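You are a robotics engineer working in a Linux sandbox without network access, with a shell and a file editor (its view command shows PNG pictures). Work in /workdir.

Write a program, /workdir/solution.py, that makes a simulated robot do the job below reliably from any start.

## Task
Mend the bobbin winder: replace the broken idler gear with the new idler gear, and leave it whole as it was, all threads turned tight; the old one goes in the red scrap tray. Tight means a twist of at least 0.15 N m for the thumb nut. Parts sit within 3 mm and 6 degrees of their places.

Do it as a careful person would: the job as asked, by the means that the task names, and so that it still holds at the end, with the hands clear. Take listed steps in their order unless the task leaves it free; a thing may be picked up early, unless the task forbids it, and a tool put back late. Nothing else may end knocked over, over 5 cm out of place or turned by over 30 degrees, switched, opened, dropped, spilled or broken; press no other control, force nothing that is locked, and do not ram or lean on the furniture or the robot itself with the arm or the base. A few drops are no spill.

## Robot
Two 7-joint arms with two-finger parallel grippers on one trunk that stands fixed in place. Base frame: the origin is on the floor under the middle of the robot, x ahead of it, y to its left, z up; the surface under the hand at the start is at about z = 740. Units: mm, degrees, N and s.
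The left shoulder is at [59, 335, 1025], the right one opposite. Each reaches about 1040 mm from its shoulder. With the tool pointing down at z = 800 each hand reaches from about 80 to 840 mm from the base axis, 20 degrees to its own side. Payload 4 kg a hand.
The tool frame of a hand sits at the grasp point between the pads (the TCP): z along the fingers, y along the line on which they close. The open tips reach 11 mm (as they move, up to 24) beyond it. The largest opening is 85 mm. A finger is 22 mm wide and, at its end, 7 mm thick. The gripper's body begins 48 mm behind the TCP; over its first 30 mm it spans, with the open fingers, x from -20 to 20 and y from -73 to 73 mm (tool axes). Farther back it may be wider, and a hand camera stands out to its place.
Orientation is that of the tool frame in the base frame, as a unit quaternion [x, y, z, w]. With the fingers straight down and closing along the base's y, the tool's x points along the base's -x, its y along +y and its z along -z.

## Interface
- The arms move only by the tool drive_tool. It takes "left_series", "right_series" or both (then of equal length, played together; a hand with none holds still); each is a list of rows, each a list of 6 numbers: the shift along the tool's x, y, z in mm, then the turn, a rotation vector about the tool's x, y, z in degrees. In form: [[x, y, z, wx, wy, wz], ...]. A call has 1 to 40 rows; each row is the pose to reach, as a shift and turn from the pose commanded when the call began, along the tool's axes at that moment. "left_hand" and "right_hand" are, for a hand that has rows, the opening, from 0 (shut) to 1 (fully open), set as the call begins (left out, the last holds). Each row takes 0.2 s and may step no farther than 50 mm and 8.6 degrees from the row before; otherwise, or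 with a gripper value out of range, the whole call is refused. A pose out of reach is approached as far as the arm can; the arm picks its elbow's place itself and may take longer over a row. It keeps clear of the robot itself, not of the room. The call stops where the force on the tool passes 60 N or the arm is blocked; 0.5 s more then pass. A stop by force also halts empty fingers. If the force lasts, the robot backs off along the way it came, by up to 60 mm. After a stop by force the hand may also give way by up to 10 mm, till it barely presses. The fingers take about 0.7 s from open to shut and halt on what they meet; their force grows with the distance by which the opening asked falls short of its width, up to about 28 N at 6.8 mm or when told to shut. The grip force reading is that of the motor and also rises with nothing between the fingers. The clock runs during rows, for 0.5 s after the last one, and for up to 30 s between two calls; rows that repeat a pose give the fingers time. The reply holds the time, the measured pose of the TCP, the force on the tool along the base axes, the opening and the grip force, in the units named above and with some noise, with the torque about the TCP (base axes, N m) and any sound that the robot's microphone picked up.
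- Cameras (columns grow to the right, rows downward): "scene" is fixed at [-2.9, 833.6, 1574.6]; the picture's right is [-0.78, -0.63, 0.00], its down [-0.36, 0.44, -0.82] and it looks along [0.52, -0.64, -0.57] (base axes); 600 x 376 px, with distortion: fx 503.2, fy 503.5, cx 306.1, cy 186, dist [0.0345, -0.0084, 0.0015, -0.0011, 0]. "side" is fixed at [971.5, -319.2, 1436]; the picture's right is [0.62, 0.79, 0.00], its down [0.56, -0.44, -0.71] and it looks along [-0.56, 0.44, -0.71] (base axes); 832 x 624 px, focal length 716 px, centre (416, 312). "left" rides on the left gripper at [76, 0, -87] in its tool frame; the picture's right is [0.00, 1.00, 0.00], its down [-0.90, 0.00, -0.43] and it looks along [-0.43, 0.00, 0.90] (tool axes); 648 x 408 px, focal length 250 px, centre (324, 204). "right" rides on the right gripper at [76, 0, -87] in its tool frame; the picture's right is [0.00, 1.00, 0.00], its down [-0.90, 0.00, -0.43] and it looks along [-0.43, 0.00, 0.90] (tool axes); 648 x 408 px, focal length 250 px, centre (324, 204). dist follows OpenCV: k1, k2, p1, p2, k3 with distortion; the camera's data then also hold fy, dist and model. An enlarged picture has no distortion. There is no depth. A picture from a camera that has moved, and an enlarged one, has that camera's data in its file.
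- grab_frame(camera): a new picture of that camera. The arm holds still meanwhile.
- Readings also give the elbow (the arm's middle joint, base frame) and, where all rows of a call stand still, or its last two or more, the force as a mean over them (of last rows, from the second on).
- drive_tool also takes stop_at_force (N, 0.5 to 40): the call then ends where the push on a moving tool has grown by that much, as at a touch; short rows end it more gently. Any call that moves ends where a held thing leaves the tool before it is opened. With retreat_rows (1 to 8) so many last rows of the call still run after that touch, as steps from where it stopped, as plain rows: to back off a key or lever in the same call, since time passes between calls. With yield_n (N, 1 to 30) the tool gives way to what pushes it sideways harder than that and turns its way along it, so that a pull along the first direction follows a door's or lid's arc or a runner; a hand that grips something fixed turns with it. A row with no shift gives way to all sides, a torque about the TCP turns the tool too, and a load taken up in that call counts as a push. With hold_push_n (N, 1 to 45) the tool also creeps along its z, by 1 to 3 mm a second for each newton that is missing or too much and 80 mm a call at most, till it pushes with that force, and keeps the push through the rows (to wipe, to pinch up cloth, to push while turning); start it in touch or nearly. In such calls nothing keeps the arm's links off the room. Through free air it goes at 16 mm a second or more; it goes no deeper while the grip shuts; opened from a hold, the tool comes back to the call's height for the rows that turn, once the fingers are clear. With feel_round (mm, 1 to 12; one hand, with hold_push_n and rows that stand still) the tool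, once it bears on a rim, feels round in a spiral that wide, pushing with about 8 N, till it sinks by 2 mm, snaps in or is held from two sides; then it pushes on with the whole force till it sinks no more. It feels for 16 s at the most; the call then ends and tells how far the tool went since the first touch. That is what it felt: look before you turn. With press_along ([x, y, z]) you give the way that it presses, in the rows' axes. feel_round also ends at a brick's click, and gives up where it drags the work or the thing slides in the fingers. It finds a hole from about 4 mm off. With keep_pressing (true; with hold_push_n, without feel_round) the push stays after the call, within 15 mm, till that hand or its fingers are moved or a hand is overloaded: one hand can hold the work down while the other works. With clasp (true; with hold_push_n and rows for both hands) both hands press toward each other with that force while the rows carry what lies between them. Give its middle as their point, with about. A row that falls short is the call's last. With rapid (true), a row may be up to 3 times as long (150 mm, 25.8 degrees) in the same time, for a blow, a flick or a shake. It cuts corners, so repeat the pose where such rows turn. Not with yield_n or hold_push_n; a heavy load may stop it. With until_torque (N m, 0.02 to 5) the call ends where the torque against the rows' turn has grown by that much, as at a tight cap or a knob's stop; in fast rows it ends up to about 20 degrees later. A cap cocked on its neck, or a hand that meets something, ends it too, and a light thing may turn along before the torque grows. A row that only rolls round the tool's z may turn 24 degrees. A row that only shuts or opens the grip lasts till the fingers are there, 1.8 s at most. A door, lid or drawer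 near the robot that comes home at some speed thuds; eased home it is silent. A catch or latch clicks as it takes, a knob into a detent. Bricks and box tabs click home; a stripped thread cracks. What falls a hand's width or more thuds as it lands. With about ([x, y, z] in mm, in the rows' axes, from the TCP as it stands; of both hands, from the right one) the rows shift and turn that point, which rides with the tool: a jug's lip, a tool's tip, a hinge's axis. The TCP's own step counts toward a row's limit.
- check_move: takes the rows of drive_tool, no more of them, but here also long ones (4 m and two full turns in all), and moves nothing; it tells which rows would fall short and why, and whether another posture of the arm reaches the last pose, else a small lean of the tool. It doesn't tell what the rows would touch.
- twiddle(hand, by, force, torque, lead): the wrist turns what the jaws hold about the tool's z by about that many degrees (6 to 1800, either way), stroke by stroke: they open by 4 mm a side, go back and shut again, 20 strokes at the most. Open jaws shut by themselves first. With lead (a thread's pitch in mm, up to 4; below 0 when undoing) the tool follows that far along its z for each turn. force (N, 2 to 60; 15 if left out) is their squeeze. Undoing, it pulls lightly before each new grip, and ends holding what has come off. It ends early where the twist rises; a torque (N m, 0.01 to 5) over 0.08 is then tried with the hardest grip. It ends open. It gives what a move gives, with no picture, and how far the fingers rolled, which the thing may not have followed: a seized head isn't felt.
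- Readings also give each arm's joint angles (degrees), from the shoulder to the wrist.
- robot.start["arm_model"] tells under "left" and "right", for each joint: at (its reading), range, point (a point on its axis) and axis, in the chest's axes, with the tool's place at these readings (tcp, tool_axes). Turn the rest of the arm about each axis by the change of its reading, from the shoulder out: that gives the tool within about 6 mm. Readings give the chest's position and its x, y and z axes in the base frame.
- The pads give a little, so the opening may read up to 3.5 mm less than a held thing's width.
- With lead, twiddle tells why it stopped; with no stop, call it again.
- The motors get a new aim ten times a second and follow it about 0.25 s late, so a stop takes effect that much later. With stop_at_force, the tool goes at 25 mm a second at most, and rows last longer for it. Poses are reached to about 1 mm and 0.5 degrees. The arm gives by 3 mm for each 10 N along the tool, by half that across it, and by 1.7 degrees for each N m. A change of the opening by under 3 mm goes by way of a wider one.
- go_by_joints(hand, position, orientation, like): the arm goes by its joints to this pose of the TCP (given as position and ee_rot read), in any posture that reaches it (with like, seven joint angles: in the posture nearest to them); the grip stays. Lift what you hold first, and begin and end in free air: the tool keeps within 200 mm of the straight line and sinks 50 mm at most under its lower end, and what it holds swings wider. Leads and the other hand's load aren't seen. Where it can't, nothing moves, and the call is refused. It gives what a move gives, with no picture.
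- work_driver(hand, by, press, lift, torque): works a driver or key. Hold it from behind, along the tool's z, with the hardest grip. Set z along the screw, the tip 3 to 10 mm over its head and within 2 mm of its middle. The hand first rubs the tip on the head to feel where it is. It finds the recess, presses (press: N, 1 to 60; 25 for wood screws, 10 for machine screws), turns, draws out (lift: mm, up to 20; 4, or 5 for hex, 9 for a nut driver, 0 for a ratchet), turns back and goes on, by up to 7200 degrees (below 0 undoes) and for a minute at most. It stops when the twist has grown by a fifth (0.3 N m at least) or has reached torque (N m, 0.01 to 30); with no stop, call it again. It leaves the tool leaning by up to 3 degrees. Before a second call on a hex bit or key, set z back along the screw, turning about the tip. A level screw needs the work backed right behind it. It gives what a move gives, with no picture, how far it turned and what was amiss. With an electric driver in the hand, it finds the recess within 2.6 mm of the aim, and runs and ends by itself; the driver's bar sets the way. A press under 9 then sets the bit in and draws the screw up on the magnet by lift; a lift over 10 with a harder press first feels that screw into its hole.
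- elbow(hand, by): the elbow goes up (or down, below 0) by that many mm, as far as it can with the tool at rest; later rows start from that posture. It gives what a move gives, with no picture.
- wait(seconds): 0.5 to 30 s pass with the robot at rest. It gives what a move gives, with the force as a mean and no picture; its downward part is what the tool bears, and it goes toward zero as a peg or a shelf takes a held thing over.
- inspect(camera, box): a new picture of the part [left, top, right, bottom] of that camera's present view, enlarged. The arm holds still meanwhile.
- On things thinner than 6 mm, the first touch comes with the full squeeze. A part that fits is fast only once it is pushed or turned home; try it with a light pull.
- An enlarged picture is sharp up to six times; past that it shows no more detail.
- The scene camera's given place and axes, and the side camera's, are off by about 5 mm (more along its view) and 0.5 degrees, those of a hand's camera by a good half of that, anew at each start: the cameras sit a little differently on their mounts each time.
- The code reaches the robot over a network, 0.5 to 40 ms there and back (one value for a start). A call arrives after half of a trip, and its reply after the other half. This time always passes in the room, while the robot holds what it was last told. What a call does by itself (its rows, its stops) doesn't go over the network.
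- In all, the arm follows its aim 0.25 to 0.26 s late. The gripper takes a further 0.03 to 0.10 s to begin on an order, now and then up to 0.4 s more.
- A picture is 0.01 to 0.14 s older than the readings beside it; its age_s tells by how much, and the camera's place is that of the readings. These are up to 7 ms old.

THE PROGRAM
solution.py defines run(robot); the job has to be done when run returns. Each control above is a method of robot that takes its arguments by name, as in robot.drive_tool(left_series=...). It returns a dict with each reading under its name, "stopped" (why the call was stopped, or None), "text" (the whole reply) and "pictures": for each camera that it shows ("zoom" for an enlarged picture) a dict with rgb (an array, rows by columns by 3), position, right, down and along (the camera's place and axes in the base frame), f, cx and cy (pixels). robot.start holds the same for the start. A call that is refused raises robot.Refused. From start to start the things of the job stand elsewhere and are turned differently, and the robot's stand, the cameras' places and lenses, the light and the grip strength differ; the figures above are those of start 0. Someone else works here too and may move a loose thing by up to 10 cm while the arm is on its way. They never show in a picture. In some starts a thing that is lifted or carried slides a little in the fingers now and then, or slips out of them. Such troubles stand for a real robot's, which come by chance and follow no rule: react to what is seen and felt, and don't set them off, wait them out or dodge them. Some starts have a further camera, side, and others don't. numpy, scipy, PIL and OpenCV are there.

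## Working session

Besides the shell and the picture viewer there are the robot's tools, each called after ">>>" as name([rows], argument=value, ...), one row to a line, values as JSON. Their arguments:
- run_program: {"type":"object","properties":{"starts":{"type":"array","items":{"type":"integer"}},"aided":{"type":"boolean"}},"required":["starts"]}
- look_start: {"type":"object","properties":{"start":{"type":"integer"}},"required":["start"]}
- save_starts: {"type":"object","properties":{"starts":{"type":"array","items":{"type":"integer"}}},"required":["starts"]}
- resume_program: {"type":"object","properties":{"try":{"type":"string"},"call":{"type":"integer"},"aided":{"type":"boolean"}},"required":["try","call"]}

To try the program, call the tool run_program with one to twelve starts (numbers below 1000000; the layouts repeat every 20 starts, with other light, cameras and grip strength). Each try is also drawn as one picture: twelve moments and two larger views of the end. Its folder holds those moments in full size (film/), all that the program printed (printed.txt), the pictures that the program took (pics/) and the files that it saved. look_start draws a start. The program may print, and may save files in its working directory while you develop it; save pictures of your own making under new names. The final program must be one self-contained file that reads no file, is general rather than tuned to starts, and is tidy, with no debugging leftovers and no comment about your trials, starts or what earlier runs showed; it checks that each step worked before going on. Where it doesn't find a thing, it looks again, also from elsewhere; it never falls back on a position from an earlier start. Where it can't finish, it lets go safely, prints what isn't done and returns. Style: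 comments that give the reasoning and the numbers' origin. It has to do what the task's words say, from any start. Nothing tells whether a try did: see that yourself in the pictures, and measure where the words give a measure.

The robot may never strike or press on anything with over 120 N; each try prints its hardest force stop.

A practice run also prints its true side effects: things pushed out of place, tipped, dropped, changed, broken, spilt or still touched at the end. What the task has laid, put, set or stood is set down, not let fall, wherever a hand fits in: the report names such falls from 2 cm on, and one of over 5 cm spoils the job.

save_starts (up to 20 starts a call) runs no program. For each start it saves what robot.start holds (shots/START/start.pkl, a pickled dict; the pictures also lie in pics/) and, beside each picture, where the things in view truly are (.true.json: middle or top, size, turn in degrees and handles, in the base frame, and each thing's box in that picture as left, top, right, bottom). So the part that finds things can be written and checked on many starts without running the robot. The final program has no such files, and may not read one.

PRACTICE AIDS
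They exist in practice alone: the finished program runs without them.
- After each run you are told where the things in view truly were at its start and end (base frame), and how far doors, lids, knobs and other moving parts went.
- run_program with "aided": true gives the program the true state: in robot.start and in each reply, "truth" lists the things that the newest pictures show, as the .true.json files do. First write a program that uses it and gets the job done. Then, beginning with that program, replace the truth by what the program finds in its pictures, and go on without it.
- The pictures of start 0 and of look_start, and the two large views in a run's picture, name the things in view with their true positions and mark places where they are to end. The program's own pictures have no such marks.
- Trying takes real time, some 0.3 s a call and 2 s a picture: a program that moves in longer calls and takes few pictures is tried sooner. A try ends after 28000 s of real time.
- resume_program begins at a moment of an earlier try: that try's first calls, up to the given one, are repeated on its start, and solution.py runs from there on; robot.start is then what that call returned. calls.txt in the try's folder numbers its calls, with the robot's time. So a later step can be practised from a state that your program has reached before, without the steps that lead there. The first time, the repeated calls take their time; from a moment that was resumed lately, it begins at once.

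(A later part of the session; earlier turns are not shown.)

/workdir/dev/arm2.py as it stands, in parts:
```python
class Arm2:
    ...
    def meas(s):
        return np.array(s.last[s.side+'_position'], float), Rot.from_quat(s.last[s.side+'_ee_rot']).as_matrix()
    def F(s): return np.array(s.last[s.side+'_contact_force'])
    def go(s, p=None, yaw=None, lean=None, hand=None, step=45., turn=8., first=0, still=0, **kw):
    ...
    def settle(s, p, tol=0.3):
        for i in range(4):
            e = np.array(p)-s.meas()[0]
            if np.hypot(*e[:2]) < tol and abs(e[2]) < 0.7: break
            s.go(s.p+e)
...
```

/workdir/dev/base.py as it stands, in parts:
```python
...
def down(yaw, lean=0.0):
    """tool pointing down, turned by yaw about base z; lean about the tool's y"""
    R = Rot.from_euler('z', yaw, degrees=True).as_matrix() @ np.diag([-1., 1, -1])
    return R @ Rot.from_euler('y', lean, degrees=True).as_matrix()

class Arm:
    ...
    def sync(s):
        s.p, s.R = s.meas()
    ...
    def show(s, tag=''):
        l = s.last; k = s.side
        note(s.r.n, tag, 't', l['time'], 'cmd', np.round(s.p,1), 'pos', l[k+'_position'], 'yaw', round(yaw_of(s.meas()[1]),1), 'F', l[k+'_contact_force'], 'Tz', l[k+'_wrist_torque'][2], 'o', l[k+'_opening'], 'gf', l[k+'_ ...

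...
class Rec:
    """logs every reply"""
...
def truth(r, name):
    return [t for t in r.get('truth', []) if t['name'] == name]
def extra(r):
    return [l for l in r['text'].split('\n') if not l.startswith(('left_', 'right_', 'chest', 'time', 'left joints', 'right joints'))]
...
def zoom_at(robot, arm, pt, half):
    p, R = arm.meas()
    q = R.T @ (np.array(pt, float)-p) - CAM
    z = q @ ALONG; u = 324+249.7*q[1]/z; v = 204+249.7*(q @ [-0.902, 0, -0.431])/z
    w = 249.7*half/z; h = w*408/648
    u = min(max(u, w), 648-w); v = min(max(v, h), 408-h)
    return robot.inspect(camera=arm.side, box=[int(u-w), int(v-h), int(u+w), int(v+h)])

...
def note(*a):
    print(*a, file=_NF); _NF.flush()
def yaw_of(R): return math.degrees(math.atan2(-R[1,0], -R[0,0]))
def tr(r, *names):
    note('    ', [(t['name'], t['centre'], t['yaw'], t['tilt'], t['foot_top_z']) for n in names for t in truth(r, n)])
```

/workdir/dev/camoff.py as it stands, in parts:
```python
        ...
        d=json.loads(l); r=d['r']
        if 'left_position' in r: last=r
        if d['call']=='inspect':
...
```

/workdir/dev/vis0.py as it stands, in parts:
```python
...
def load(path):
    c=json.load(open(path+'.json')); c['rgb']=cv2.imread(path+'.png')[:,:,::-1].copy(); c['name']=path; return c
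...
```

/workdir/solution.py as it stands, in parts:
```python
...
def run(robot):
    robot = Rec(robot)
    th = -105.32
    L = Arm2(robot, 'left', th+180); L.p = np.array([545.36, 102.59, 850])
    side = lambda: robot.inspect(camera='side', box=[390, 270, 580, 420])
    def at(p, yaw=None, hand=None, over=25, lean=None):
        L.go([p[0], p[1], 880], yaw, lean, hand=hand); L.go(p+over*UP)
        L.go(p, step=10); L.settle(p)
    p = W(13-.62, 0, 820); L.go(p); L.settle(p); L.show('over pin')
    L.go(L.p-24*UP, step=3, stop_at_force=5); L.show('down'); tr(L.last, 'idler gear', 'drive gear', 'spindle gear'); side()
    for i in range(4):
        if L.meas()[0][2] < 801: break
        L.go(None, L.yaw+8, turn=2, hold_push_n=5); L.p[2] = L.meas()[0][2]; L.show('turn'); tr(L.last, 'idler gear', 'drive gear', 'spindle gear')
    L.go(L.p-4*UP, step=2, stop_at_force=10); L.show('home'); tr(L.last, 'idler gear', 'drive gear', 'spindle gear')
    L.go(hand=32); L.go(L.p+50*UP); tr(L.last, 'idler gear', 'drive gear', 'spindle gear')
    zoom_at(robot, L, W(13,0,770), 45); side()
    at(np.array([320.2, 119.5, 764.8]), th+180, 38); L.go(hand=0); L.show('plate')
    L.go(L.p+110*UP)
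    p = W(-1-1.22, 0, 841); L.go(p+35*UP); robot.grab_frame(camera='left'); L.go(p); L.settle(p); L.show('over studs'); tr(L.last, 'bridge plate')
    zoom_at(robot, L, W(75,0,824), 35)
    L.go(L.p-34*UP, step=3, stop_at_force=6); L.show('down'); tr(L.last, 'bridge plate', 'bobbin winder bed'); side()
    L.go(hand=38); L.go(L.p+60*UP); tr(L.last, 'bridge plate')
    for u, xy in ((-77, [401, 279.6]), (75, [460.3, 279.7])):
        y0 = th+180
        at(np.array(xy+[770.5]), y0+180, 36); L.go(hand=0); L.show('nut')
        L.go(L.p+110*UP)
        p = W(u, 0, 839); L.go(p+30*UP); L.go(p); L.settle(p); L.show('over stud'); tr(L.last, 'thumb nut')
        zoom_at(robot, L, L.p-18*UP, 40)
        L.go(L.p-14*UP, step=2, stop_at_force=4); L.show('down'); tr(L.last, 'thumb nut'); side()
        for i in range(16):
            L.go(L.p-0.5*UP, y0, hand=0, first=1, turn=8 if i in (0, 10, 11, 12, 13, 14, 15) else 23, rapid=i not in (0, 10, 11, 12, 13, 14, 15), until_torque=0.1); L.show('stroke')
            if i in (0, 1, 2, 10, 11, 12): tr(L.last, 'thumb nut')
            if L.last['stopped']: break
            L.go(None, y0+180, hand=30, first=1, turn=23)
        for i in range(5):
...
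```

View /workdir/v/a.jpg

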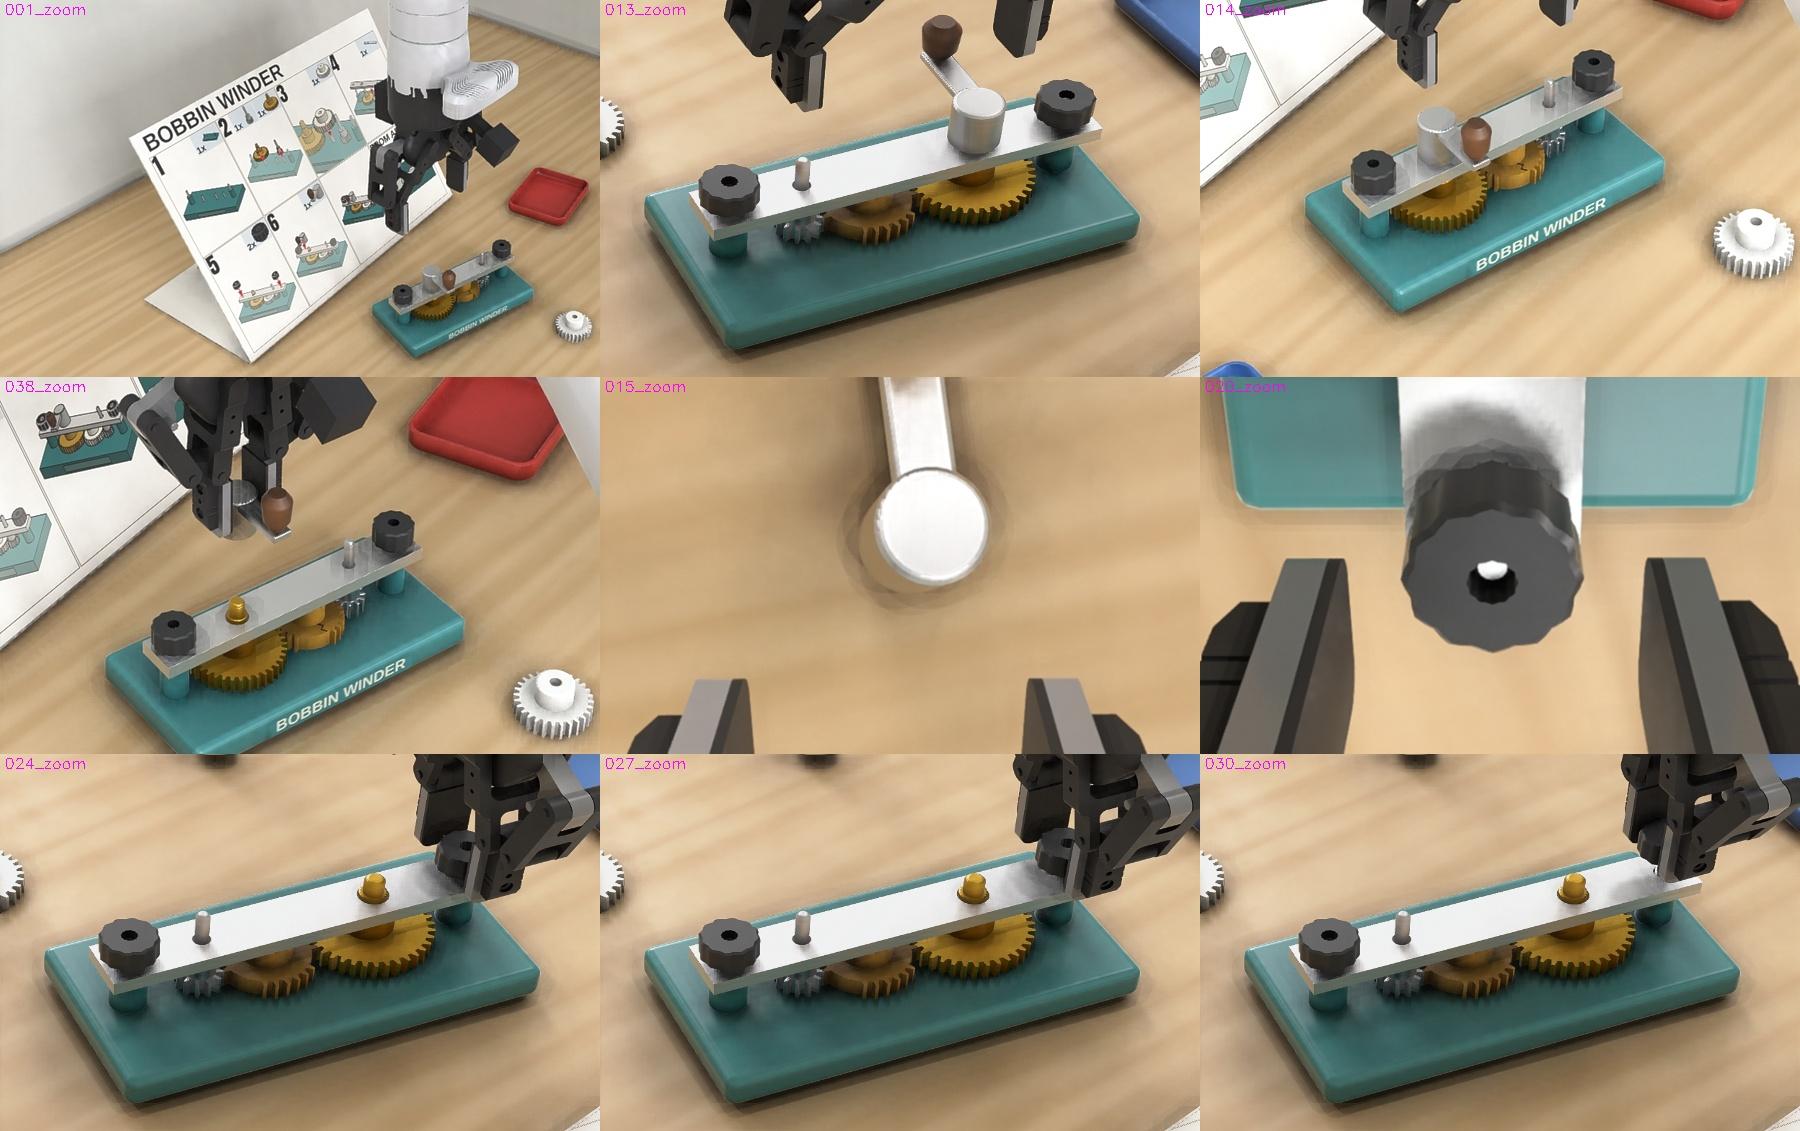

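```bash
cd /workdir; cat > dev/e8.py <<'E'
UP = np.array([0, 0, 1.])
POSES = %s
def run(robot):
    robot = Rec(robot)
    L = Arm2(robot, 'left'); Rr = Arm2(robot, 'right')
    Rr.go([380,-380,1080])
    L.go([400,130,1110], still=1)
    r = robot.grab_frame(camera='left')
    b = truth(r, 'bobbin winder bed')[0]
    POSE = min(POSES, key=lambda p: math.hypot(p[0]-b['centre'][0], p[1]-b['centre'][1]) + abs(p[2]-b['yaw']))
    note(POSE, r['truth'])
    th = POSE[2]
    def W(u, v, z):
        c, s = math.cos(math.radians(th)), math.sin(math.radians(th))
        return np.array([POSE[0]+c*u-s*v, POSE[1]+s*u+c*v, z])
    zoom_at(robot, L, W(0,0,770), 200)
    az = lambda p: math.degrees(math.atan2(p[1]-335, p[0]-59))
    c = 172+1.15*az(W(0,0,0))
    for y in (c-110, c, c+110):
        L.go(W(0,0,910)-16*down(y)[:,0], y, turn=22, rapid=True, still=1); L.show('cal')
        zoom_at(robot, L, W(0,0,770), 175)
    note(robot.check_move(left_series=[[0,0,-10,0,0,0],[600,600,0,0,0,0]]))
    def at(p, yaw=None, hand=None, over=25, lean=None):
        L.go([p[0], p[1], 880], yaw, lean, hand=hand, turn=20, rapid=True); L.go(p+over*UP, still=1)
        zoom_at(robot, L, W(0,0,770), 125)
        L.go(p, step=10); L.settle(p)
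    yc = th+270
    at(W(-35,0,827), yc, 36); L.show('at crank')
    L.go(hand=0); L.show('grip'); zoom_at(robot, L, L.p+[0,0,-5]-10*L.R[:,0], 60)
    L.go(L.p+5*UP, step=1, still=0); L.show('pull'); tr(L.last, 'crank', 'bobbin winder bed')
    L.go(L.p+11*UP, step=2); L.show('pull'); tr(L.last, 'crank', 'bobbin winder bed')
    L.go(L.p+20*UP); zoom_at(robot, L, L.p+[0,0,-5]-10*L.R[:,0], 60)
    # park it leaned, knob pointing along -y; camera is opposite the knob
    d = truth(r, 'spares dish')[0]['centre']
    spot = np.array([d[0]+20, d[1]+150, 740.])
    yp = 270.
    L.go([spot[0], spot[1], 870], yp, step=30); L.show('over')
    Rl = down(yp, 32); note(Rl)
    tcp = spot + 10.5*math.sin(math.radians(32))*UP - 31*Rl[:,2]
    L.go(tcp+20*UP, yp, 32, step=25); L.show('leaned')
    L.go(tcp+4*UP); L.go(tcp-4*UP, step=2, stop_at_force=3); L.show('touch'); tr(L.last, 'crank')
    held = L.meas()[0]
    L.go(hand=36); tr(L.last, 'crank'); L.go(L.p-50*Rl[:,2], still=1); zoom_at(robot, L, spot+15*UP, 60); tr(L.last, 'crank')
    for y in (270, 180, 90):
        L.go(spot+110*UP-10*down(y)[:,0], y, 0, turn=20, rapid=True, still=1, hand=85); zoom_at(robot, L, spot+15*UP+[0,15,0], 70)
    L.go(None, 270, turn=20, rapid=True)
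    L.go(held-40*Rl[:,2], yp, 32, hand=36); L.go(held, step=10); L.settle(held); L.go(hand=0); L.show('regrip')
    zoom_at(robot, L, L.p+5*Rl[:,2]-10*L.R[:,0], 60)
    L.go(L.p+20*UP, step=10); L.go([spot[0], spot[1], 870], yp, 0, step=25)
    p = W(-35, 0, 839); L.go(p+30*UP, yc, step=30); L.go(p); L.settle(p); L.show('over shaft'); tr(L.last, 'crank')
    zoom_at(robot, L, L.p+[0,0,-5]-10*L.R[:,0], 60)
    L.go(L.p-16*UP, step=2, stop_at_force=3); L.show('press'); tr(L.last, 'crank', 'drive gear')
    for i in range(7):
        L.go(L.p-1.5*UP, still=2); L.show('press'); tr(L.last, 'crank')
        if L.F()[2] > 18: break
    L.go(hand=36); L.go(L.p+60*UP); tr(L.last, 'crank')
    y0 = th+180
    at(W(75,0,824.5), y0, 31)
    L.go(hand=0, still=3); L.show('grip nut')
    for dy in [4]*6+[10]*5+[-10]*4+[-5]*5+[-4]*14:
        L.go(None, L.yaw+dy, turn=10, still=3); L.show('turn'); tr(L.last, 'thumb nut', 'bobbin winder bed')
        if dy < 0 and abs(L.last['left_wrist_torque'][2]) > 0.4: break
    for dy in [4]*6:
        L.go(None, L.yaw+dy, turn=10, still=3); L.show('back'); tr(L.last, 'thumb nut', 'bobbin winder bed')
    L.go(hand=31); L.go(L.p+60*UP)
E
python - <<'E'
import numpy as np
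P=np.round(np.load('/workdir/dev/true_pose.npy'),2).tolist()
s=open('/workdir/dev/e8.py').read()%repr(P)
open('/workdir/solution.py','w').write(open('/workdir/dev/base.py').read()+open('/workdir/dev/arm2.py').read()+s)
import json,pickle
for i in range(20):
    s=pickle.load(open(f'/workdir/shots/{i}/start.pkl','rb'))
    T={}
    for c in ('scene','side','left','right'):
        for t in json.load(open(f'/workdir/shots/{i}/pics/000_{c}.true.json'))['things']:
            if 'centre' in t: T[t['name']]=t
    f=lambda n:(*[int(x) for x in T[n]['centre'][:2]],int(T[n]['yaw'])) if n in T else (0,0,0)
    print(i,np.round(s['left_position']).astype(int),np.round(s['right_position']).astype(int),'bed',f('bobbin winder bed'),'gear',f('idler gear')[:2],'tray',f('scrap tray'),int(np.hypot(f('scrap tray')[0]-59,f('scrap tray')[1]-335)),'dish',f('spares dish'),'leaf',f('bobbin winder leaflet'))
print(T['crank'],T['idler gear'],T['drive gear'],T['spindle gear'],T['thumb nut'])
import sys; sys.path.insert(0,'/workdir/dev')
from scipy.spatial.transform import Rotation as Rot
R=Rot.from_euler('z',270,degrees=True).as_matrix()@np.diag([-1.,1,-1])
print(R.round(2), (R@Rot.from_euler('y',32,degrees=True).as_matrix()).round(2))
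E
```

```text
0 [ 487  242 1013] [ 446 -110 1048] bed (549, 115, -105) gear (410, 50) tray (585, -157, -80) 720 dish (533, 362, -101) leaf (782, 143, -86)
1 [ 488  240 1029] [ 518 -162 1005] bed (464, 72, -61) gear (308, 206) tray (487, -193, -99) 679 dish (410, 311, -101) leaf (693, 111, -90)
2 [ 475  263 1012] [ 499 -215 1041] bed (388, 82, -108) gear (358, 296) tray (534, -111, -84) 651 dish (472, 371, -103) leaf (719, 152, -94)
3 [ 466  280 1026] [ 526 -137  999] bed (466, 69, -97) gear (508, 242) tray (420, -96, 178) 562 dish (387, 311, -92) leaf (703, 58, -81)
4 [ 401  224 1092] [ 526 -138 1019] bed (350, 113, -142) gear (498, 288) tray (495, -71, -79) 595 dish (420, 419, -97) leaf (680, 180, -95)
5 [ 418  192 1084] [ 444 -118 1067] bed (465, 49, -89) gear (641, 188) tray (613, 46, 95) 624 dish (541, 269, -97) leaf (0, 0, 0)
6 [493 229 989] [ 435 -150 1086] bed (446, 79, -92) gear (450, 221) tray (553, -162, -102) 700 dish (470, 320, -97) leaf (749, 97, -83)
7 [ 505  372 1026] [ 376  -21 1080] bed (551, 208, -124) gear (622, 442) tray (596, -107, -71) 695 dish (497, 410, -90) leaf (786, 203, -94)
8 [ 494  227 1034] [ 465 -282 1059] bed (501, 20, -123) gear (369, 205) tray (596, -177, -106) 741 dish (531, 321, -72) leaf (786, 76, -89)
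9 [ 451   89 1041] [ 539 -320  990] bed (492, -26, -54) gear (536, 161) tray (538, -233, -87) 743 dish (482, 277, -62) leaf (742, 27, -80)
10 [ 459  291 1040] [ 443 -124 1067] bed (459, 139, -91) gear (478, 299) tray (476, -54, -104) 570 dish (417, 420, -89) leaf (689, 166, -84)
11 [ 534  268 1003] [ 507 -196 1026] bed (659, 59, -102) gear (508, 85) tray (447, -92, 138) 576 dish (583, 279, -72) leaf (852, 60, -92)
12 [504 286 998] [ 523 -146 1026] bed (364, 108, -55) gear (367, 509) tray (476, -74, -91) 584 dish (397, 410, -90) leaf (690, 189, -98)
13 [ 422  182 1074] [ 506 -198 1044] bed (459, 82, -113) gear (455, 251) tray (538, -103, -98) 649 dish (446, 363, -87) leaf (728, 166, -85)
14 [538 526 987] [ 456  -54 1021] bed (320, 106, -136) gear (427, 285) tray (500, 121, 171) 490 dish (387, 418, -96) leaf (696, 185, -96)
15 [ 514  352 1018] [ 449 -100 1066] bed (452, 115, -42) gear (266, 246) tray (475, -77, -92) 585 dish (428, 428, -90) leaf (706, 162, -83)
16 [ 526  449 1049] [ 373  -46 1026] bed (484, 196, -98) gear (478, 355) tray (573, -12, -111) 620 dish (533, 427, -79) leaf (793, 189, -79)
17 [ 483  341 1054] [ 445 -116 1083] bed (495, 138, -74) gear (302, 144) tray (542, -137, -99) 675 dish (459, 365, -85) leaf (725, 127, -89)
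18 [ 453   79 1076] [ 437 -323 1092] bed (467, -63, -89) gear (432, 98) tray (582, -188, -88) 739 dish (497, 310, -90) leaf (777, 69, -84)
19 [ 440  319 1085] [ 534  -99 1013] bed (535, 119, -128) gear (372, 272) tray (532, -81, 124) 629 dish (504, 306, -91) leaf (800, 60, -95)
{'name': 'crank', 'centre': [543.0, 157.0, 820.0], 'size': [22.0, 55.0, 47.0], 'yaw': -128.0, 'tilt': 0, 'foot_top_z': [796.0, 843.0], 'box': [511, 148, 586, 188]} {'name': 'idler gear', 'centre': [372.0, 272.0, 751.0], 'size': [41.0, 41.0, 22.0], 'yaw': 10.0, 'tilt': 0, 'foot_top_z': [740.0, 762.0], 'box': [625, 0, 648, 28]} {'name': 'drive gear', 'centre': [556.0, 147.0, 784.0], 'size': [53.0, 53.0, 44.0], 'yaw': -128.0, 'tilt': 0, 'foot_top_z': [762.0, 805.0], 'box': [481, 145, 529, 187]} {'name': 'spindle gear', 'centre': [509.0, 85.0, 787.0], 'size': [17.0, 17.0, 50.0], 'yaw': -128.0, 'tilt': 0, 'foot_top_z': [762.0, 812.0], 'box': [458, 131, 491, 139]} {'name': 'thumb nut', 'centre': [489.0, 60.0, 802.0], 'size': [24.0, 24.0, 16.0], 'yaw': -128.0, 'tilt': 0, 'foot_top_z': [794.0, 810.0], 'box': [454, 106, 481, 130]}
[[ 0.  1.  0.]
 [ 1. -0.  0.]
 [ 0.  0. -1.]] [[ 0.    1.    0.  ]
 [ 0.85 -0.    0.53]
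 [ 0.53  0.   -0.85]]
```

>>> run_program(starts=[21,30,31,38], aided=true)

```text
start 21: the program ran to its end; ended at 127 s after 113 calls; force stops 0; side effects: none; picture: runs/009_start21/film.png
truly, at the start (base frame, mm): bobbin winder bed middle [464.0, 72.0, 773.0], turned -61.0 degrees; drive gear middle [447.0, 103.0, 784.0], turned -61.0 degrees; spindle gear middle [484.0, 34.0, 787.0], turned -61.0 degrees; idler gear middle [308.0, 207.0, 751.0], turned -27.0 degrees; bridge plate middle [463.0, 73.0, 790.0], turned -61.0 degrees; thumb nut middle [427.0, 139.0, 802.0], turned -61.0 degrees; thumb nut middle [500.0, 6.0, 802.0], turned -61.0 degrees; crank middle [432.0, 95.0, 820.0], turned -61.0 degrees; broken idler gear middle [470.0, 60.0, 773.0], turned -61.0 degrees; red scrap tray top [488.0, -193.0, 744.0], turned 81.0 degrees; scrap tray middle [488.0, -193.0, 748.0], turned -99.0 degrees; bobbin winder leaflet middle [693.0, 112.0, 873.0], turned -90.0 degrees; spares dish middle [410.0, 311.0, 748.0], turned -101.0 degrees
truly, at the end (base frame, mm): bobbin winder bed middle [464.0, 72.0, 773.0], turned -61.0 degrees; drive gear middle [447.0, 102.0, 784.0], turned -61.0 degrees; spindle gear middle [484.0, 34.0, 787.0], turned -61.0 degrees; idler gear middle [308.0, 207.0, 751.0], turned -27.0 degrees; bridge plate middle [463.0, 73.0, 790.0], turned -61.0 degrees; thumb nut middle [427.0, 139.0, 802.0], turned -61.0 degrees; thumb nut middle [500.0, 6.0, 802.0], turned -62.0 degrees; crank middle [432.0, 94.0, 820.0], turned -61.0 degrees; broken idler gear middle [470.0, 60.0, 773.0], turned -61.0 degrees; red scrap tray top [488.0, -193.0, 744.0], turned 81.0 degrees; bobbin winder leaflet middle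 [693.0, 112.0, 873.0], turned -90.0 degrees; scrap tray middle [488.0, -193.0, 748.0], turned -99.0 degrees; spares dish middle [410.0, 311.0, 748.0], turned -101.0 degrees

start 30: the program crashed; ended at 21 s after 21 calls; force stops 0; side effects: winder crank is still touched; picture: runs/009_start30/film.png
truly, at the start (base frame, mm): bobbin winder bed middle [459.0, 139.0, 773.0], turned -91.0 degrees; drive gear middle [460.0, 174.0, 784.0], turned -91.0 degrees; spindle gear middle [458.0, 96.0, 787.0], turned -91.0 degrees; idler gear middle [478.0, 299.0, 751.0], turned 107.0 degrees; bridge plate middle [459.0, 140.0, 790.0], turned -91.0 degrees; thumb nut middle [461.0, 216.0, 802.0], turned -91.0 degrees; thumb nut middle [458.0, 64.0, 802.0], turned -91.0 degrees; crank middle [443.0, 175.0, 820.0], turned -91.0 degrees; broken idler gear middle [459.0, 126.0, 773.0], turned -91.0 degrees; red scrap tray top [476.0, -54.0, 744.0], turned 76.0 degrees; spares dish middle [417.0, 420.0, 748.0], turned -89.0 degrees; scrap tray middle [476.0, -54.0, 748.0], turned -104.0 degrees; bobbin winder leaflet middle [689.0, 166.0, 873.0], turned -84.0 degrees
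truly, at the end (base frame, mm): bobbin winder bed middle [459.0, 139.0, 773.0], turned -91.0 degrees; drive gear middle [461.0, 174.0, 784.0], turned -91.0 degrees; spindle gear middle [458.0, 96.0, 787.0], turned -91.0 degrees; idler gear middle [478.0, 299.0, 751.0], turned 107.0 degrees; bridge plate middle [459.0, 140.0, 790.0], turned -91.0 degrees; thumb nut middle [461.0, 216.0, 802.0], turned -91.0 degrees; thumb nut middle [458.0, 64.0, 802.0], turned -91.0 degrees; crank middle [444.0, 174.0, 856.0], turned -91.0 degrees; broken idler gear middle [459.0, 126.0, 773.0], turned -91.0 degrees; red scrap tray top [476.0, -54.0, 744.0], turned 76.0 degrees; bobbin winder leaflet middle [689.0, 166.0, 873.0], turned -84.0 degrees; scrap tray middle [476.0, -54.0, 748.0], turned -104.0 degrees; spares dish middle [417.0, 420.0, 748.0], turned -89.0 degrees
Traceback (most recent call last):
  File "solution.py", line 147, in run
    d = truth(r, 'spares dish')[0]['centre']
        ~~~~~~~~~~~~~~~~~~~~~~~^^^
IndexError: list index out of range

start 31: the program ran to its end; ended at 132 s after 117 calls; force stops 0; side effects: none; picture: runs/009_start31/film.png
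truly, at the start (base frame, mm): bobbin winder bed middle [659.0, 59.0, 773.0], turned -102.0 degrees; drive gear middle [666.0, 94.0, 784.0], turned -102.0 degrees; spindle gear middle [650.0, 17.0, 787.0], turned -102.0 degrees; idler gear middle [508.0, 85.0, 751.0], turned 151.0 degrees; bridge plate middle [659.0, 60.0, 790.0], turned -102.0 degrees; thumb nut middle [674.0, 135.0, 802.0], turned -102.0 degrees; thumb nut middle [643.0, -14.0, 802.0], turned -102.0 degrees; crank middle [649.0, 97.0, 820.0], turned -102.0 degrees; broken idler gear middle [656.0, 47.0, 773.0], turned -102.0 degrees; red scrap tray top [447.0, -92.0, 744.0], turned -42.0 degrees; spares dish middle [583.0, 279.0, 748.0], turned -72.0 degrees; scrap tray middle [447.0, -92.0, 748.0], turned 138.0 degrees; bobbin winder leaflet middle [852.0, 60.0, 873.0], turned -92.0 degrees
truly, at the end (base frame, mm): bobbin winder bed middle [659.0, 59.0, 773.0], turned -102.0 degrees; drive gear middle [666.0, 94.0, 784.0], turned -102.0 degrees; spindle gear middle [650.0, 17.0, 787.0], turned -102.0 degrees; idler gear middle [508.0, 85.0, 751.0], turned 151.0 degrees; bridge plate middle [659.0, 60.0, 790.0], turned -102.0 degrees; thumb nut middle [674.0, 135.0, 802.0], turned -102.0 degrees; thumb nut middle [643.0, -14.0, 802.0], turned -103.0 degrees; crank middle [650.0, 97.0, 820.0], turned -102.0 degrees; broken idler gear middle [656.0, 47.0, 773.0], turned -102.0 degrees; red scrap tray top [447.0, -92.0, 744.0], turned -42.0 degrees; bobbin winder leaflet middle [852.0, 60.0, 873.0], turned -92.0 degrees; scrap tray middle [447.0, -92.0, 748.0], turned 138.0 degrees; spares dish middle [583.0, 279.0, 748.0], turned -72.0 degrees

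start 38: the program ran to its end; ended at 128 s after 116 calls; force stops 0; side effects: none; picture: runs/009_start38/film.png
truly, at the start (base frame, mm): bobbin winder bed middle [467.0, -63.0, 773.0], turned -89.0 degrees; drive gear middle [466.0, -28.0, 784.0], turned -89.0 degrees; spindle gear middle [468.0, -106.0, 787.0], turned -89.0 degrees; idler gear middle [432.0, 98.0, 751.0], turned 0.0 degrees; bridge plate middle [467.0, -62.0, 790.0], turned -89.0 degrees; thumb nut middle [466.0, 14.0, 802.0], turned -89.0 degrees; thumb nut middle [468.0, -138.0, 802.0], turned -89.0 degrees; crank middle [450.0, -29.0, 820.0], turned -89.0 degrees; broken idler gear middle [467.0, -76.0, 773.0], turned -89.0 degrees; red scrap tray top [582.0, -188.0, 744.0], turned 92.0 degrees; spares dish middle [497.0, 310.0, 748.0], turned -90.0 degrees; bobbin winder leaflet middle [777.0, 69.0, 873.0], turned -84.0 degrees; scrap tray middle [582.0, -188.0, 748.0], turned -88.0 degrees
truly, at the end (base frame, mm): bobbin winder bed middle [467.0, -63.0, 773.0], turned -89.0 degrees; drive gear middle [466.0, -28.0, 784.0], turned -89.0 degrees; spindle gear middle [468.0, -106.0, 787.0], turned -89.0 degrees; idler gear middle [432.0, 98.0, 751.0], turned 0.0 degrees; bridge plate middle [467.0, -62.0, 790.0], turned -89.0 degrees; thumb nut middle [466.0, 14.0, 802.0], turned -89.0 degrees; thumb nut middle [468.0, -138.0, 802.0], turned -90.0 degrees; crank middle [450.0, -29.0, 820.0], turned -88.0 degrees; broken idler gear middle [467.0, -76.0, 773.0], turned -89.0 degrees; red scrap tray top [582.0, -188.0, 744.0], turned 92.0 degrees; scrap tray middle [582.0, -188.0, 748.0], turned -88.0 degrees; bobbin winder leaflet middle [777.0, 69.0,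 873.0], turned -84.0 degrees
```

```bash
cd /workdir; for s in 21 30 31 38; do ls -l --time-style=full-iso runs/009_start$s/ runs/009_start$s/pics | awk '{print $7,$9}' | sort | sed -n '4p;$p' | tr '\n' ' '; echo; done; cat runs/009_start21/notes.txt | cut -c1-330 | sed -n '2,48p'
```

```text
  06:55:03.414105586 film 
  06:50:38.374117489 film 
  06:55:29.410104419 film 
  06:55:26.754104538 film 
5 cal t 5.4 cmd [478.4  78.2 910. ] pos [479.1, 78.1, 909.0] yaw 24.0 F [0.2, 0.1, -0.4] Tz -0.01 o 85.1 gf 0.2  
7 cal t 7.7 cmd [452.7  83.2 910. ] pos [452.8, 83.1, 910.2] yaw 134.0 F [-1.2, -0.1, -0.5] Tz -0.01 o 85.1 gf 0.1  
9 cal t 10.3 cmd [456.8  57.3 910. ] pos [456.7, 57.3, 910.2] yaw -115.9 F [0.2, 0.2, 0.0] Tz -0.02 o 85.1 gf 0.0  
{'stopped': None, 'text': 'left hand would fall short: row 2 (row 2: joint 4 at its end (1 is at the shoulder); short by 541.0 mm and 0.0 degrees; no clear posture reaches the last pose from here)', 'left hand would fall short': 'row 2 (row 2: joint 4 at its end (1 is at the shoulder); short by 541.0 mm and 0.0 degrees; no clear
19 at crank t 16.6 cmd [447.  103.2 826.6] pos [447.1, 102.8, 826.7] yaw -151.1 F [0.0, 0.0, -0.6] Tz -0.01 o 36.3 gf 0.1  
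20 grip t 17.5 cmd [447.  103.2 826.6] pos [447.2, 102.9, 826.7] yaw -151.1 F [-0.5, 0.5, 0.6] Tz -0.04 o 22.2 gf 33.9  
22 pull t 19.2 cmd [447.  103.2 831.6] pos [447.0, 103.0, 832.0] yaw -151.1 F [-0.5, -0.5, 0.2] Tz -0.01 o 22.2 gf 34.4  ['heard: pop']
     [('crank', [432.0, 95.0, 825.0], -61.0, 0, [801.0, 849.0]), ('bobbin winder bed', [464.0, 72.0, 773.0], -61.0, 0, [740.0, 806.0])]
23 pull t 20.9 cmd [447.  103.2 842.6] pos [446.7, 103.3, 842.6] yaw -151.1 F [-0.1, 0.6, -0.6] Tz 0.01 o 22.2 gf 33.7  
     [('crank', [432.0, 95.0, 836.0], -61.0, 0, [812.0, 859.0]), ('bobbin winder bed', [464.0, 72.0, 773.0], -61.0, 0, [740.0, 806.0])]
26 over t 24.6 cmd [430. 461. 870.] pos [429.3, 461.2, 870.2] yaw -90.1 F [0.2, -0.2, 0.1] Tz -0.05 o 22.2 gf 33.3  
[[ 1.88304504e-16  1.00000000e+00  1.17665714e-16]
 [ 8.48048096e-01 -2.22044605e-16  5.29919264e-01]
 [ 5.29919264e-01  0.00000000e+00 -8.48048096e-01]]
27 leaned t 25.9 cmd [430.  444.6 791.9] pos [430.0, 444.6, 791.5] yaw -89.9 F [0.0, -0.6, -0.2] Tz 0.01 o 22.2 gf 33.3  
29 touch t 28.0 cmd [430.  444.6 771.9] pos [429.3, 444.2, 771.9] yaw -90.0 F [0.7, -0.1, -0.2] Tz -0.02 o 22.2 gf 33.9 stopped in row 4 (left hand): the force on the tool changed by as much as was asked; the commanded pose now lies on the row's line, as far along as the tool got ["stopped in row 4 (left hand): the force on the 
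     [('crank', [429.0, 434.0, 757.0], 0.0, 31, [723.0, 792.0])]
     [('crank', [429.0, 434.0, 757.0], 0.0, 32, [723.0, 792.0])]
     [('crank', [429.0, 434.0, 757.0], 0.0, 32, [723.0, 792.0])]
42 regrip t 41.8 cmd [429.3 444.2 771.9] pos [429.2, 444.1, 771.7] yaw -89.9 F [0.6, 0.3, 0.5] Tz -0.03 o 21.9 gf 33.8  
51 over shaft t 50.7 cmd [447.4 102.2 838.7] pos [447.4, 102.2, 839.0] yaw -151.0 F [1.3, -0.4, -1.0] Tz -0.01 o 21.9 gf 33.8  
     [('crank', [433.0, 94.0, 832.0], -61.0, 1, [809.0, 856.0])]
53 press t 52.8 cmd [447.4 102.2 826.5] pos [447.4, 102.3, 826.5] yaw -151.0 F [-0.2, 0.7, -1.2] Tz -0.01 o 21.9 gf 33.8 stopped in row 8 (left hand): the force on the tool changed by as much as was asked; the commanded pose now lies on the row's line, as far along as the tool got ['heard: snap', "stopped in row 8 (left hand): t
     [('crank', [433.0, 94.0, 820.0], -61.0, 0, [796.0, 843.0]), ('drive gear', [447.0, 102.0, 784.0], -61.0, 0, [762.0, 806.0])]
54 press t 54.0 cmd [447.4 102.2 825. ] pos [447.4, 102.3, 826.5] yaw -151.0 F [-0.4, -0.2, 0.5] Tz 0.02 o 21.9 gf 34.0  
     [('crank', [433.0, 94.0, 820.0], -61.0, 0, [796.0, 843.0])]
55 press t 55.1 cmd [447.4 102.2 823.5] pos [447.4, 102.3, 826.4] yaw -151.0 F [-1.2, 0.3, 4.1] Tz -0.03 o 21.9 gf 33.4  
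     [('crank', [433.0, 94.0, 820.0], -61.0, 0, [796.0, 843.0])]
56 press t 56.2 cmd [447.4 102.2 822. ] pos [447.4, 102.3, 826.4] yaw -151.0 F [-1.0, 1.1, 7.1] Tz -0.02 o 21.9 gf 33.9  
     [('crank', [433.0, 94.0, 820.0], -61.0, 0, [796.0, 843.0])]
57 press t 57.3 cmd [447.4 102.2 820.5] pos [447.4, 102.3, 826.4] yaw -151.0 F [-3.1, 1.6, 11.0] Tz 0.03 o 21.9 gf 33.8  
     [('crank', [433.0, 94.0, 820.0], -61.0, 0, [796.0, 843.0])]
58 press t 58.5 cmd [447.4 102.2 819. ] pos [447.4, 102.3, 826.4] yaw -151.0 F [-3.6, 1.7, 12.6] Tz 0.01 o 21.9 gf 33.7  
     [('crank', [433.0, 94.0, 820.0], -61.0, 0, [796.0, 843.0])]
59 press t 59.6 cmd [447.4 102.2 817.5] pos [447.4, 102.3, 826.4] yaw -151.0 F [-4.5, 2.3, 16.7] Tz -0.01 o 21.9 gf 34.1  
     [('crank', [433.0, 94.0, 820.0], -61.0, 0, [796.0, 843.0])]
60 press t 60.7 cmd [447.4 102.2 816. ] pos [447.6, 102.5, 825.6] yaw -151.0 F [-4.1, 3.0, 17.9] Tz 0.03 o 21.9 gf 33.7  
     [('crank', [433.0, 94.0, 820.0], -61.0, 0, [796.0, 843.0])]
     [('crank', [432.0, 94.0, 820.0], -61.0, 0, [796.0, 843.0])]
71 grip nut t 71.6 cmd [499.1   6.3 823.7] pos [499.2, 6.4, 824.7] yaw 118.8 F [0.4, 0.6, 0.7] Tz -0.02 o 24.1 gf 34.6  
72 turn t 73.0 cmd [499.1   6.3 823.7] pos [499.2, 6.4, 824.7] yaw 122.9 F [0.1, -1.0, 0.7] Tz -0.07 o 24.1 gf 33.8  
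     [('thumb nut', [427.0, 139.0, 802.0], -61.0, 0, [794.0, 810.0]), ('thumb nut', [500.0, 6.0, 802.0], -57.0, 0, [794.0, 810.0]), ('bobbin winder bed', [464.0, 72.0, 773.0], -61.0, 0, [740.0, 806.0])]
73 turn t 74.3 cmd [499.1   6.3 823.7] pos [499.1, 6.3, 824.7] yaw 126.8 F [-0.1, 0.5, 0.3] Tz -0.02 o 24.1 gf 33.9  
     [('thumb nut', [427.0, 139.0, 802.0], -61.0, 0, [794.0, 810.0]), ('thumb nut', [500.0, 6.0, 802.0], -54.0, 0, [794.0, 810.0]), ('bobbin winder bed', [464.0, 72.0, 773.0], -61.0, 0, [740.0, 806.0])]
74 turn t 75.6 cmd [499.1   6.3 823.7] pos [499.1, 6.3, 824.7] yaw 131.0 F [-0.3, -1.1, 0.4] Tz 0.0 o 24.1 gf 34.0  
     [('thumb nut', [427.0, 139.0, 802.0], -61.0, 0, [794.0, 810.0]), ('thumb nut', [500.0, 6.0, 802.0], -49.0, 0, [794.0, 810.0]), ('bobbin winder bed', [464.0, 72.0, 773.0], -61.0, 0, [740.0, 806.0])]
75 turn t 77.0 cmd [499.1   6.3 823.7] pos [499.1, 6.3, 824.7] yaw 134.7 F [0.5, 0.0, -0.9] Tz 0.02 o 24.1 gf 33.6  
```

```bash
cd /workdir; python - <<'E'
import json,numpy as np
from scipy.spatial.transform import Rotation as Rot
for s in (21,31,38):
    L=[json.loads(l) for l in open(f'runs/009_start{s}/log.txt')]
    print(s)
    for d in L[-44:-1]:
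        r=d['r']
        if 'left_ee_rot' not in r: continue
        R=Rot.from_quat(r['left_ee_rot']).as_matrix()
        T={}
        for t in r.get('truth',[]):
            if t['name']=='thumb nut' and np.hypot(*(np.array(t['centre'][:2])-r['left_position'][:2]))<10: T['nut']=t['yaw']
            if t['name']=='bobbin winder bed': T['bed']=t['yaw']
        print('(%.1f %s %s|%.2f)'%(np.degrees(np.arctan2(-R[1,0],-R[0,0])),T.get('nut'),T.get('bed'),r['left_wrist_torque'][2]),end=' ')
    print()
print(L[-5]['r']['text'])
E
```

```text
21
(118.8 -61.0 -61.0|0.04) (118.8 -61.0 -61.0|-0.02) (122.9 -57.0 -61.0|-0.07) (126.8 -54.0 -61.0|-0.02) (131.0 -49.0 -61.0|0.00) (134.7 -46.0 -61.0|0.02) (139.0 -41.0 -61.0|0.00) (142.8 -37.0 -61.0|0.00) (152.7 -28.0 -61.0|0.00) (162.9 -17.0 -61.0|0.04) (172.8 -7.0 -61.0|-0.01) (-177.3 3.0 -61.0|-0.01) (-167.4 12.0 -61.0|0.00) (-177.1 3.0 -61.0|-0.02) (173.0 -7.0 -61.0|-0.05) (162.9 -17.0 -61.0|-0.04) (152.8 -27.0 -61.0|-0.03) (148.1 -32.0 -61.0|0.00) (143.0 -37.0 -61.0|-0.02) (137.8 -42.0 -61.0|-0.04) (132.8 -47.0 -61.0|-0.01) (127.8 -52.0 -61.0|0.03) (123.9 -56.0 -61.0|-0.03) (119.9 -60.0 -61.0|0.00) (115.7 -64.0 -61.0|0.02) (112.0 -68.0 -61.0|0.00) (108.0 -72.0 -61.0|0.09) (104.1 -76.0 -61.0|0.05) (100.1 -79.0 -61.0|0.17) (96.2 -80.0 -61.0|0.08) (91.9 -80.0 -61.0|0.04) (87.9 -80.0 -61.0|-0.04) (84.1 -80.0 -61.0|-0.12) (79.9 -80.0 -61.0|-0.04) (76.0 -81.0 -61.0|0.06) (72.0 -85.0 -61.0|0.19) (75.8 -82.0 -61.0|-0.16) (79.5 -78.0 -61.0|-0.10) (83.5 -74.0 -61.0|-0.05) (87.6 -70.0 -61.0|-0.03) (91.8 -66.0 -61.0|-0.02) (95.8 -62.0 -61.0|-0.03) (95.8 -62.0 -61.0|0.01) 
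31
(78.4 -102.0 -102.0|0.01) (78.4 -102.0 -102.0|-0.03) (82.1 -98.0 -102.0|-0.05) (86.2 -94.0 -102.0|-0.04) (90.2 -90.0 -102.0|0.03) (94.3 -86.0 -102.0|-0.01) (98.2 -82.0 -102.0|-0.01) (102.3 -78.0 -102.0|0.01) (112.2 -68.0 -102.0|-0.04) (122.5 -58.0 -102.0|0.01) (132.5 -48.0 -102.0|0.01) (142.4 -38.0 -102.0|-0.02) (152.3 -28.0 -102.0|-0.04) (142.3 -38.0 -102.0|0.03) (132.6 -48.0 -102.0|0.00) (122.5 -58.0 -102.0|0.04) (112.4 -68.0 -102.0|0.00) (107.2 -73.0 -102.0|-0.01) (102.5 -78.0 -102.0|0.05) (97.5 -83.0 -102.0|0.02) (92.3 -88.0 -102.0|0.01) (87.2 -93.0 -102.0|-0.01) (83.3 -97.0 -102.0|0.03) (79.4 -100.0 -102.0|0.00) (75.5 -105.0 -102.0|0.01) (71.4 -109.0 -102.0|0.05) (67.4 -112.0 -102.0|0.08) (63.5 -116.0 -102.0|0.11) (59.5 -120.0 -102.0|0.15) (55.4 -123.0 -102.0|0.03) (51.4 -124.0 -102.0|0.05) (47.5 -124.0 -102.0|0.07) (43.3 -124.0 -102.0|0.03) (39.5 -124.0 -102.0|0.02) (35.4 -124.0 -102.0|0.04) (31.9 -126.0 -102.0|0.09) (35.2 -123.0 -102.0|-0.04) (39.0 -119.0 -102.0|0.01) (43.3 -115.0 -102.0|-0.04) (47.1 -111.0 -102.0|0.01) (51.4 -107.0 -102.0|-0.03) (55.3 -103.0 -102.0|-0.03) (55.3 -103.0 -102.0|0.00) 
38
(91.1 -89.0 -89.0|-0.02) (91.1 -89.0 -89.0|0.01) (94.9 -85.0 -89.0|0.00) (99.0 -81.0 -89.0|0.00) (102.8 -77.0 -89.0|0.01) (106.8 -73.0 -89.0|0.00) (110.8 -69.0 -89.0|0.03) (115.0 -65.0 -89.0|0.00) (124.7 -55.0 -89.0|0.01) (135.0 -45.0 -89.0|-0.01) (144.7 -35.0 -89.0|-0.03) (154.7 -25.0 -89.0|0.00) (164.8 -15.0 -89.0|0.03) (154.8 -25.0 -89.0|0.02) (145.0 -35.0 -89.0|0.00) (135.0 -45.0 -89.0|-0.07) (124.9 -55.0 -89.0|-0.01) (119.9 -60.0 -89.0|-0.02) (115.1 -65.0 -89.0|0.02) (110.0 -70.0 -89.0|0.03) (105.0 -75.0 -89.0|0.05) (100.1 -80.0 -89.0|-0.02) (96.2 -84.0 -89.0|0.04) (92.3 -88.0 -89.0|0.02) (88.1 -92.0 -89.0|0.05) (84.1 -96.0 -89.0|0.06) (80.2 -100.0 -89.0|0.04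) (76.4 -104.0 -89.0|0.10) (72.3 -107.0 -89.0|0.10) (68.2 -111.0 -89.0|0.10) (64.2 -113.0 -89.0|0.14) (60.1 -113.0 -89.0|0.16) (56.2 -113.0 -89.0|0.10) (52.2 -114.0 -89.0|0.06) (48.0 -113.0 -89.0|-0.07) (44.3 -114.0 -89.0|0.16) (47.6 -110.0 -89.0|-0.17) (51.8 -106.0 -89.0|-0.06) (55.5 -103.0 -89.0|-0.05) (60.0 -98.0 -89.0|-0.06) (64.0 -94.0 -89.0|-0.04) (67.8 -90.0 -89.0|-0.02) (67.8 -90.0 -89.0|0.00) 
time: 123.9
left_position: [468.5, -138.4, 824.5]
left_ee_rot: [-0.5, 0.866, 0.001, -0.001]
left_contact_force: [-0.1, 1.4, 0.2]
left_mean force: [0.24, 0.39, 0.29]
left_wrist_torque: [0.04, -0.05, -0.06]
left_opening: 22.4
left_grasp_force: 37.7
left_joint angles: [35.9, 57.7, -30.4, 61.4, 27.5, 67.5, 55.4]
left_elbow: [350.0, 123.5, 1254.7]
right_position: [381.6, -381.2, 1080.3]
right_ee_rot: [0.0, 1.0, 0.0, 0.001]
right_contact_force: [0.4, 0.1, -0.1]
right_mean force: [-0.33, 0.21, -0.23]
right_wrist_torque: [0.01, 0.01, 0.01]
right_opening: 85.3
right_grasp_force: 0.0
right_joint angles: [106.5, -40.6, 67.5, 99.5, 37.3, 96.8, 140.1]
right_elbow: [147.1, -582.8, 1347.2]
left joints allow a turn about the tool's z of: [130.0, -270.0]
chest position: [-0.1, 0.2, 1024.7]
chest axes: [[1.0, 0.0, 0.0], [0.0, 1.0, 0.0], [0.0, 0.0, 1.0]]
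```

```bash
cd /workdir; cat > dev/e9.py <<'E'
UP = np.array([0, 0, 1.])
POSES = %s
def run(robot):
    robot = Rec(robot)
    L = Arm2(robot, 'left'); Rr = Arm2(robot, 'right')
    Rr.go([380,-380,1080])
    L.go([400,130,1110], still=1)
    r = robot.grab_frame(camera='left')
    b = truth(r, 'bobbin winder bed')[0]
    POSE = min(POSES, key=lambda p: math.hypot(p[0]-b['centre'][0], p[1]-b['centre'][1]) + abs(p[2]-b['yaw']))
    th = POSE[2]
    def W(u, v, z):
        c, s = math.cos(math.radians(th)), math.sin(math.radians(th))
        return np.array([POSE[0]+c*u-s*v, POSE[1]+s*u+c*v, z])
    p = W(75,0,824.5)
    def state(tag=''):
        r = L.last
        n = min(truth(r, 'thumb nut'), key=lambda t: np.hypot(*(t['centre'][:2]-p[:2])))
        b = truth(r, 'bobbin winder bed')[0]
        a = (n['yaw']-b['yaw']+180) %% 360-180
        note(tag, 't', r['time'], 'tool', round(yaw_of(L.meas()[1])-th-180, 1), 'nut', a, 'bed', round(b['yaw']-th), 'Tz', r['left_wrist_torque'][2], 'F', r['left_contact_force'], 'o', r['left_opening'], 'g', r['left_grasp_force'], [x[:200] for x in extra(r)])
        return a
    y0 = th+180
    L.go(p+60*UP, y0, hand=31, turn=20, rapid=True); L.go(p+25*UP); L.go(p, step=10); L.settle(p)
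    def reset():
        a = state('  reset')
        L.go(hand=31); L.go(None, y0+a, turn=20); L.settle(p); L.go(hand=0); L.go(None, y0+30, turn=8); state('  ready')
    L.go(hand=0); L.go(None, y0+20, turn=1, until_torque=0.1); state('undo 0.1')
    reset()
    for tq, sp in ((0.2, 2), (0.3, 2), (0.3, 6), (0.45, 6)):
        L.go(None, y0-50, turn=sp, until_torque=tq); state('until %%s %%s' %% (tq, sp))
        if (tq, sp) == (0.3, 6):
            L.go(hand=31); L.go(hand=0)
            L.go(None, L.yaw+12, turn=1, until_torque=0.15); state('undo 0.15')
        reset()
    L.go(None, y0-50, turn=20); state('plain fast'); reset()
    L.go(None, y0-50, turn=4, hold_push_n=12); state('push'); L.sync(); reset()
    for tq in (0.25, 0.4):
        L.last = robot.twiddle(hand='left', by=120, torque=tq, lead=1, force=40); L.p = L.meas()[0]; L.yaw = y0 + (yaw_of(L.meas()[1])-y0+180) %% 360-180
        state('twiddle %%s' %% tq)
        if tq < .3: reset()
    L.go(hand=31); L.go(L.p+60*UP)
E
python - <<'E'
import numpy as np
P=np.round(np.load('/workdir/dev/true_pose.npy'),2).tolist()
s=open('/workdir/dev/e9.py').read()%repr(P)
open('/workdir/solution.py','w').write(open('/workdir/dev/base.py').read()+open('/workdir/dev/arm2.py').read()+s)
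E
grep -o '"call": "twiddle", "kw": {[^}]*}' runs/005_start0/log.txt | head
```

```text
"call": "twiddle", "kw": {"hand": "left", "by": -720, "force": 25, "lead": -1.0}
"call": "twiddle", "kw": {"hand": "left", "by": -720, "force": 25, "lead": -1.0}
"call": "twiddle", "kw": {"hand": "left", "by": -720, "force": 25, "lead": -1.0}
"call": "twiddle", "kw": {"hand": "left", "by": -720, "force": 25, "lead": -1.0}
"call": "twiddle", "kw": {"hand": "left", "by": -720, "force": 25, "lead": -1.0}
"call": "twiddle", "kw": {"hand": "left", "by": -720, "force": 25, "lead": -1.0}
"call": "twiddle", "kw": {"hand": "left", "by": -720, "force": 25, "lead": -1.0}
```

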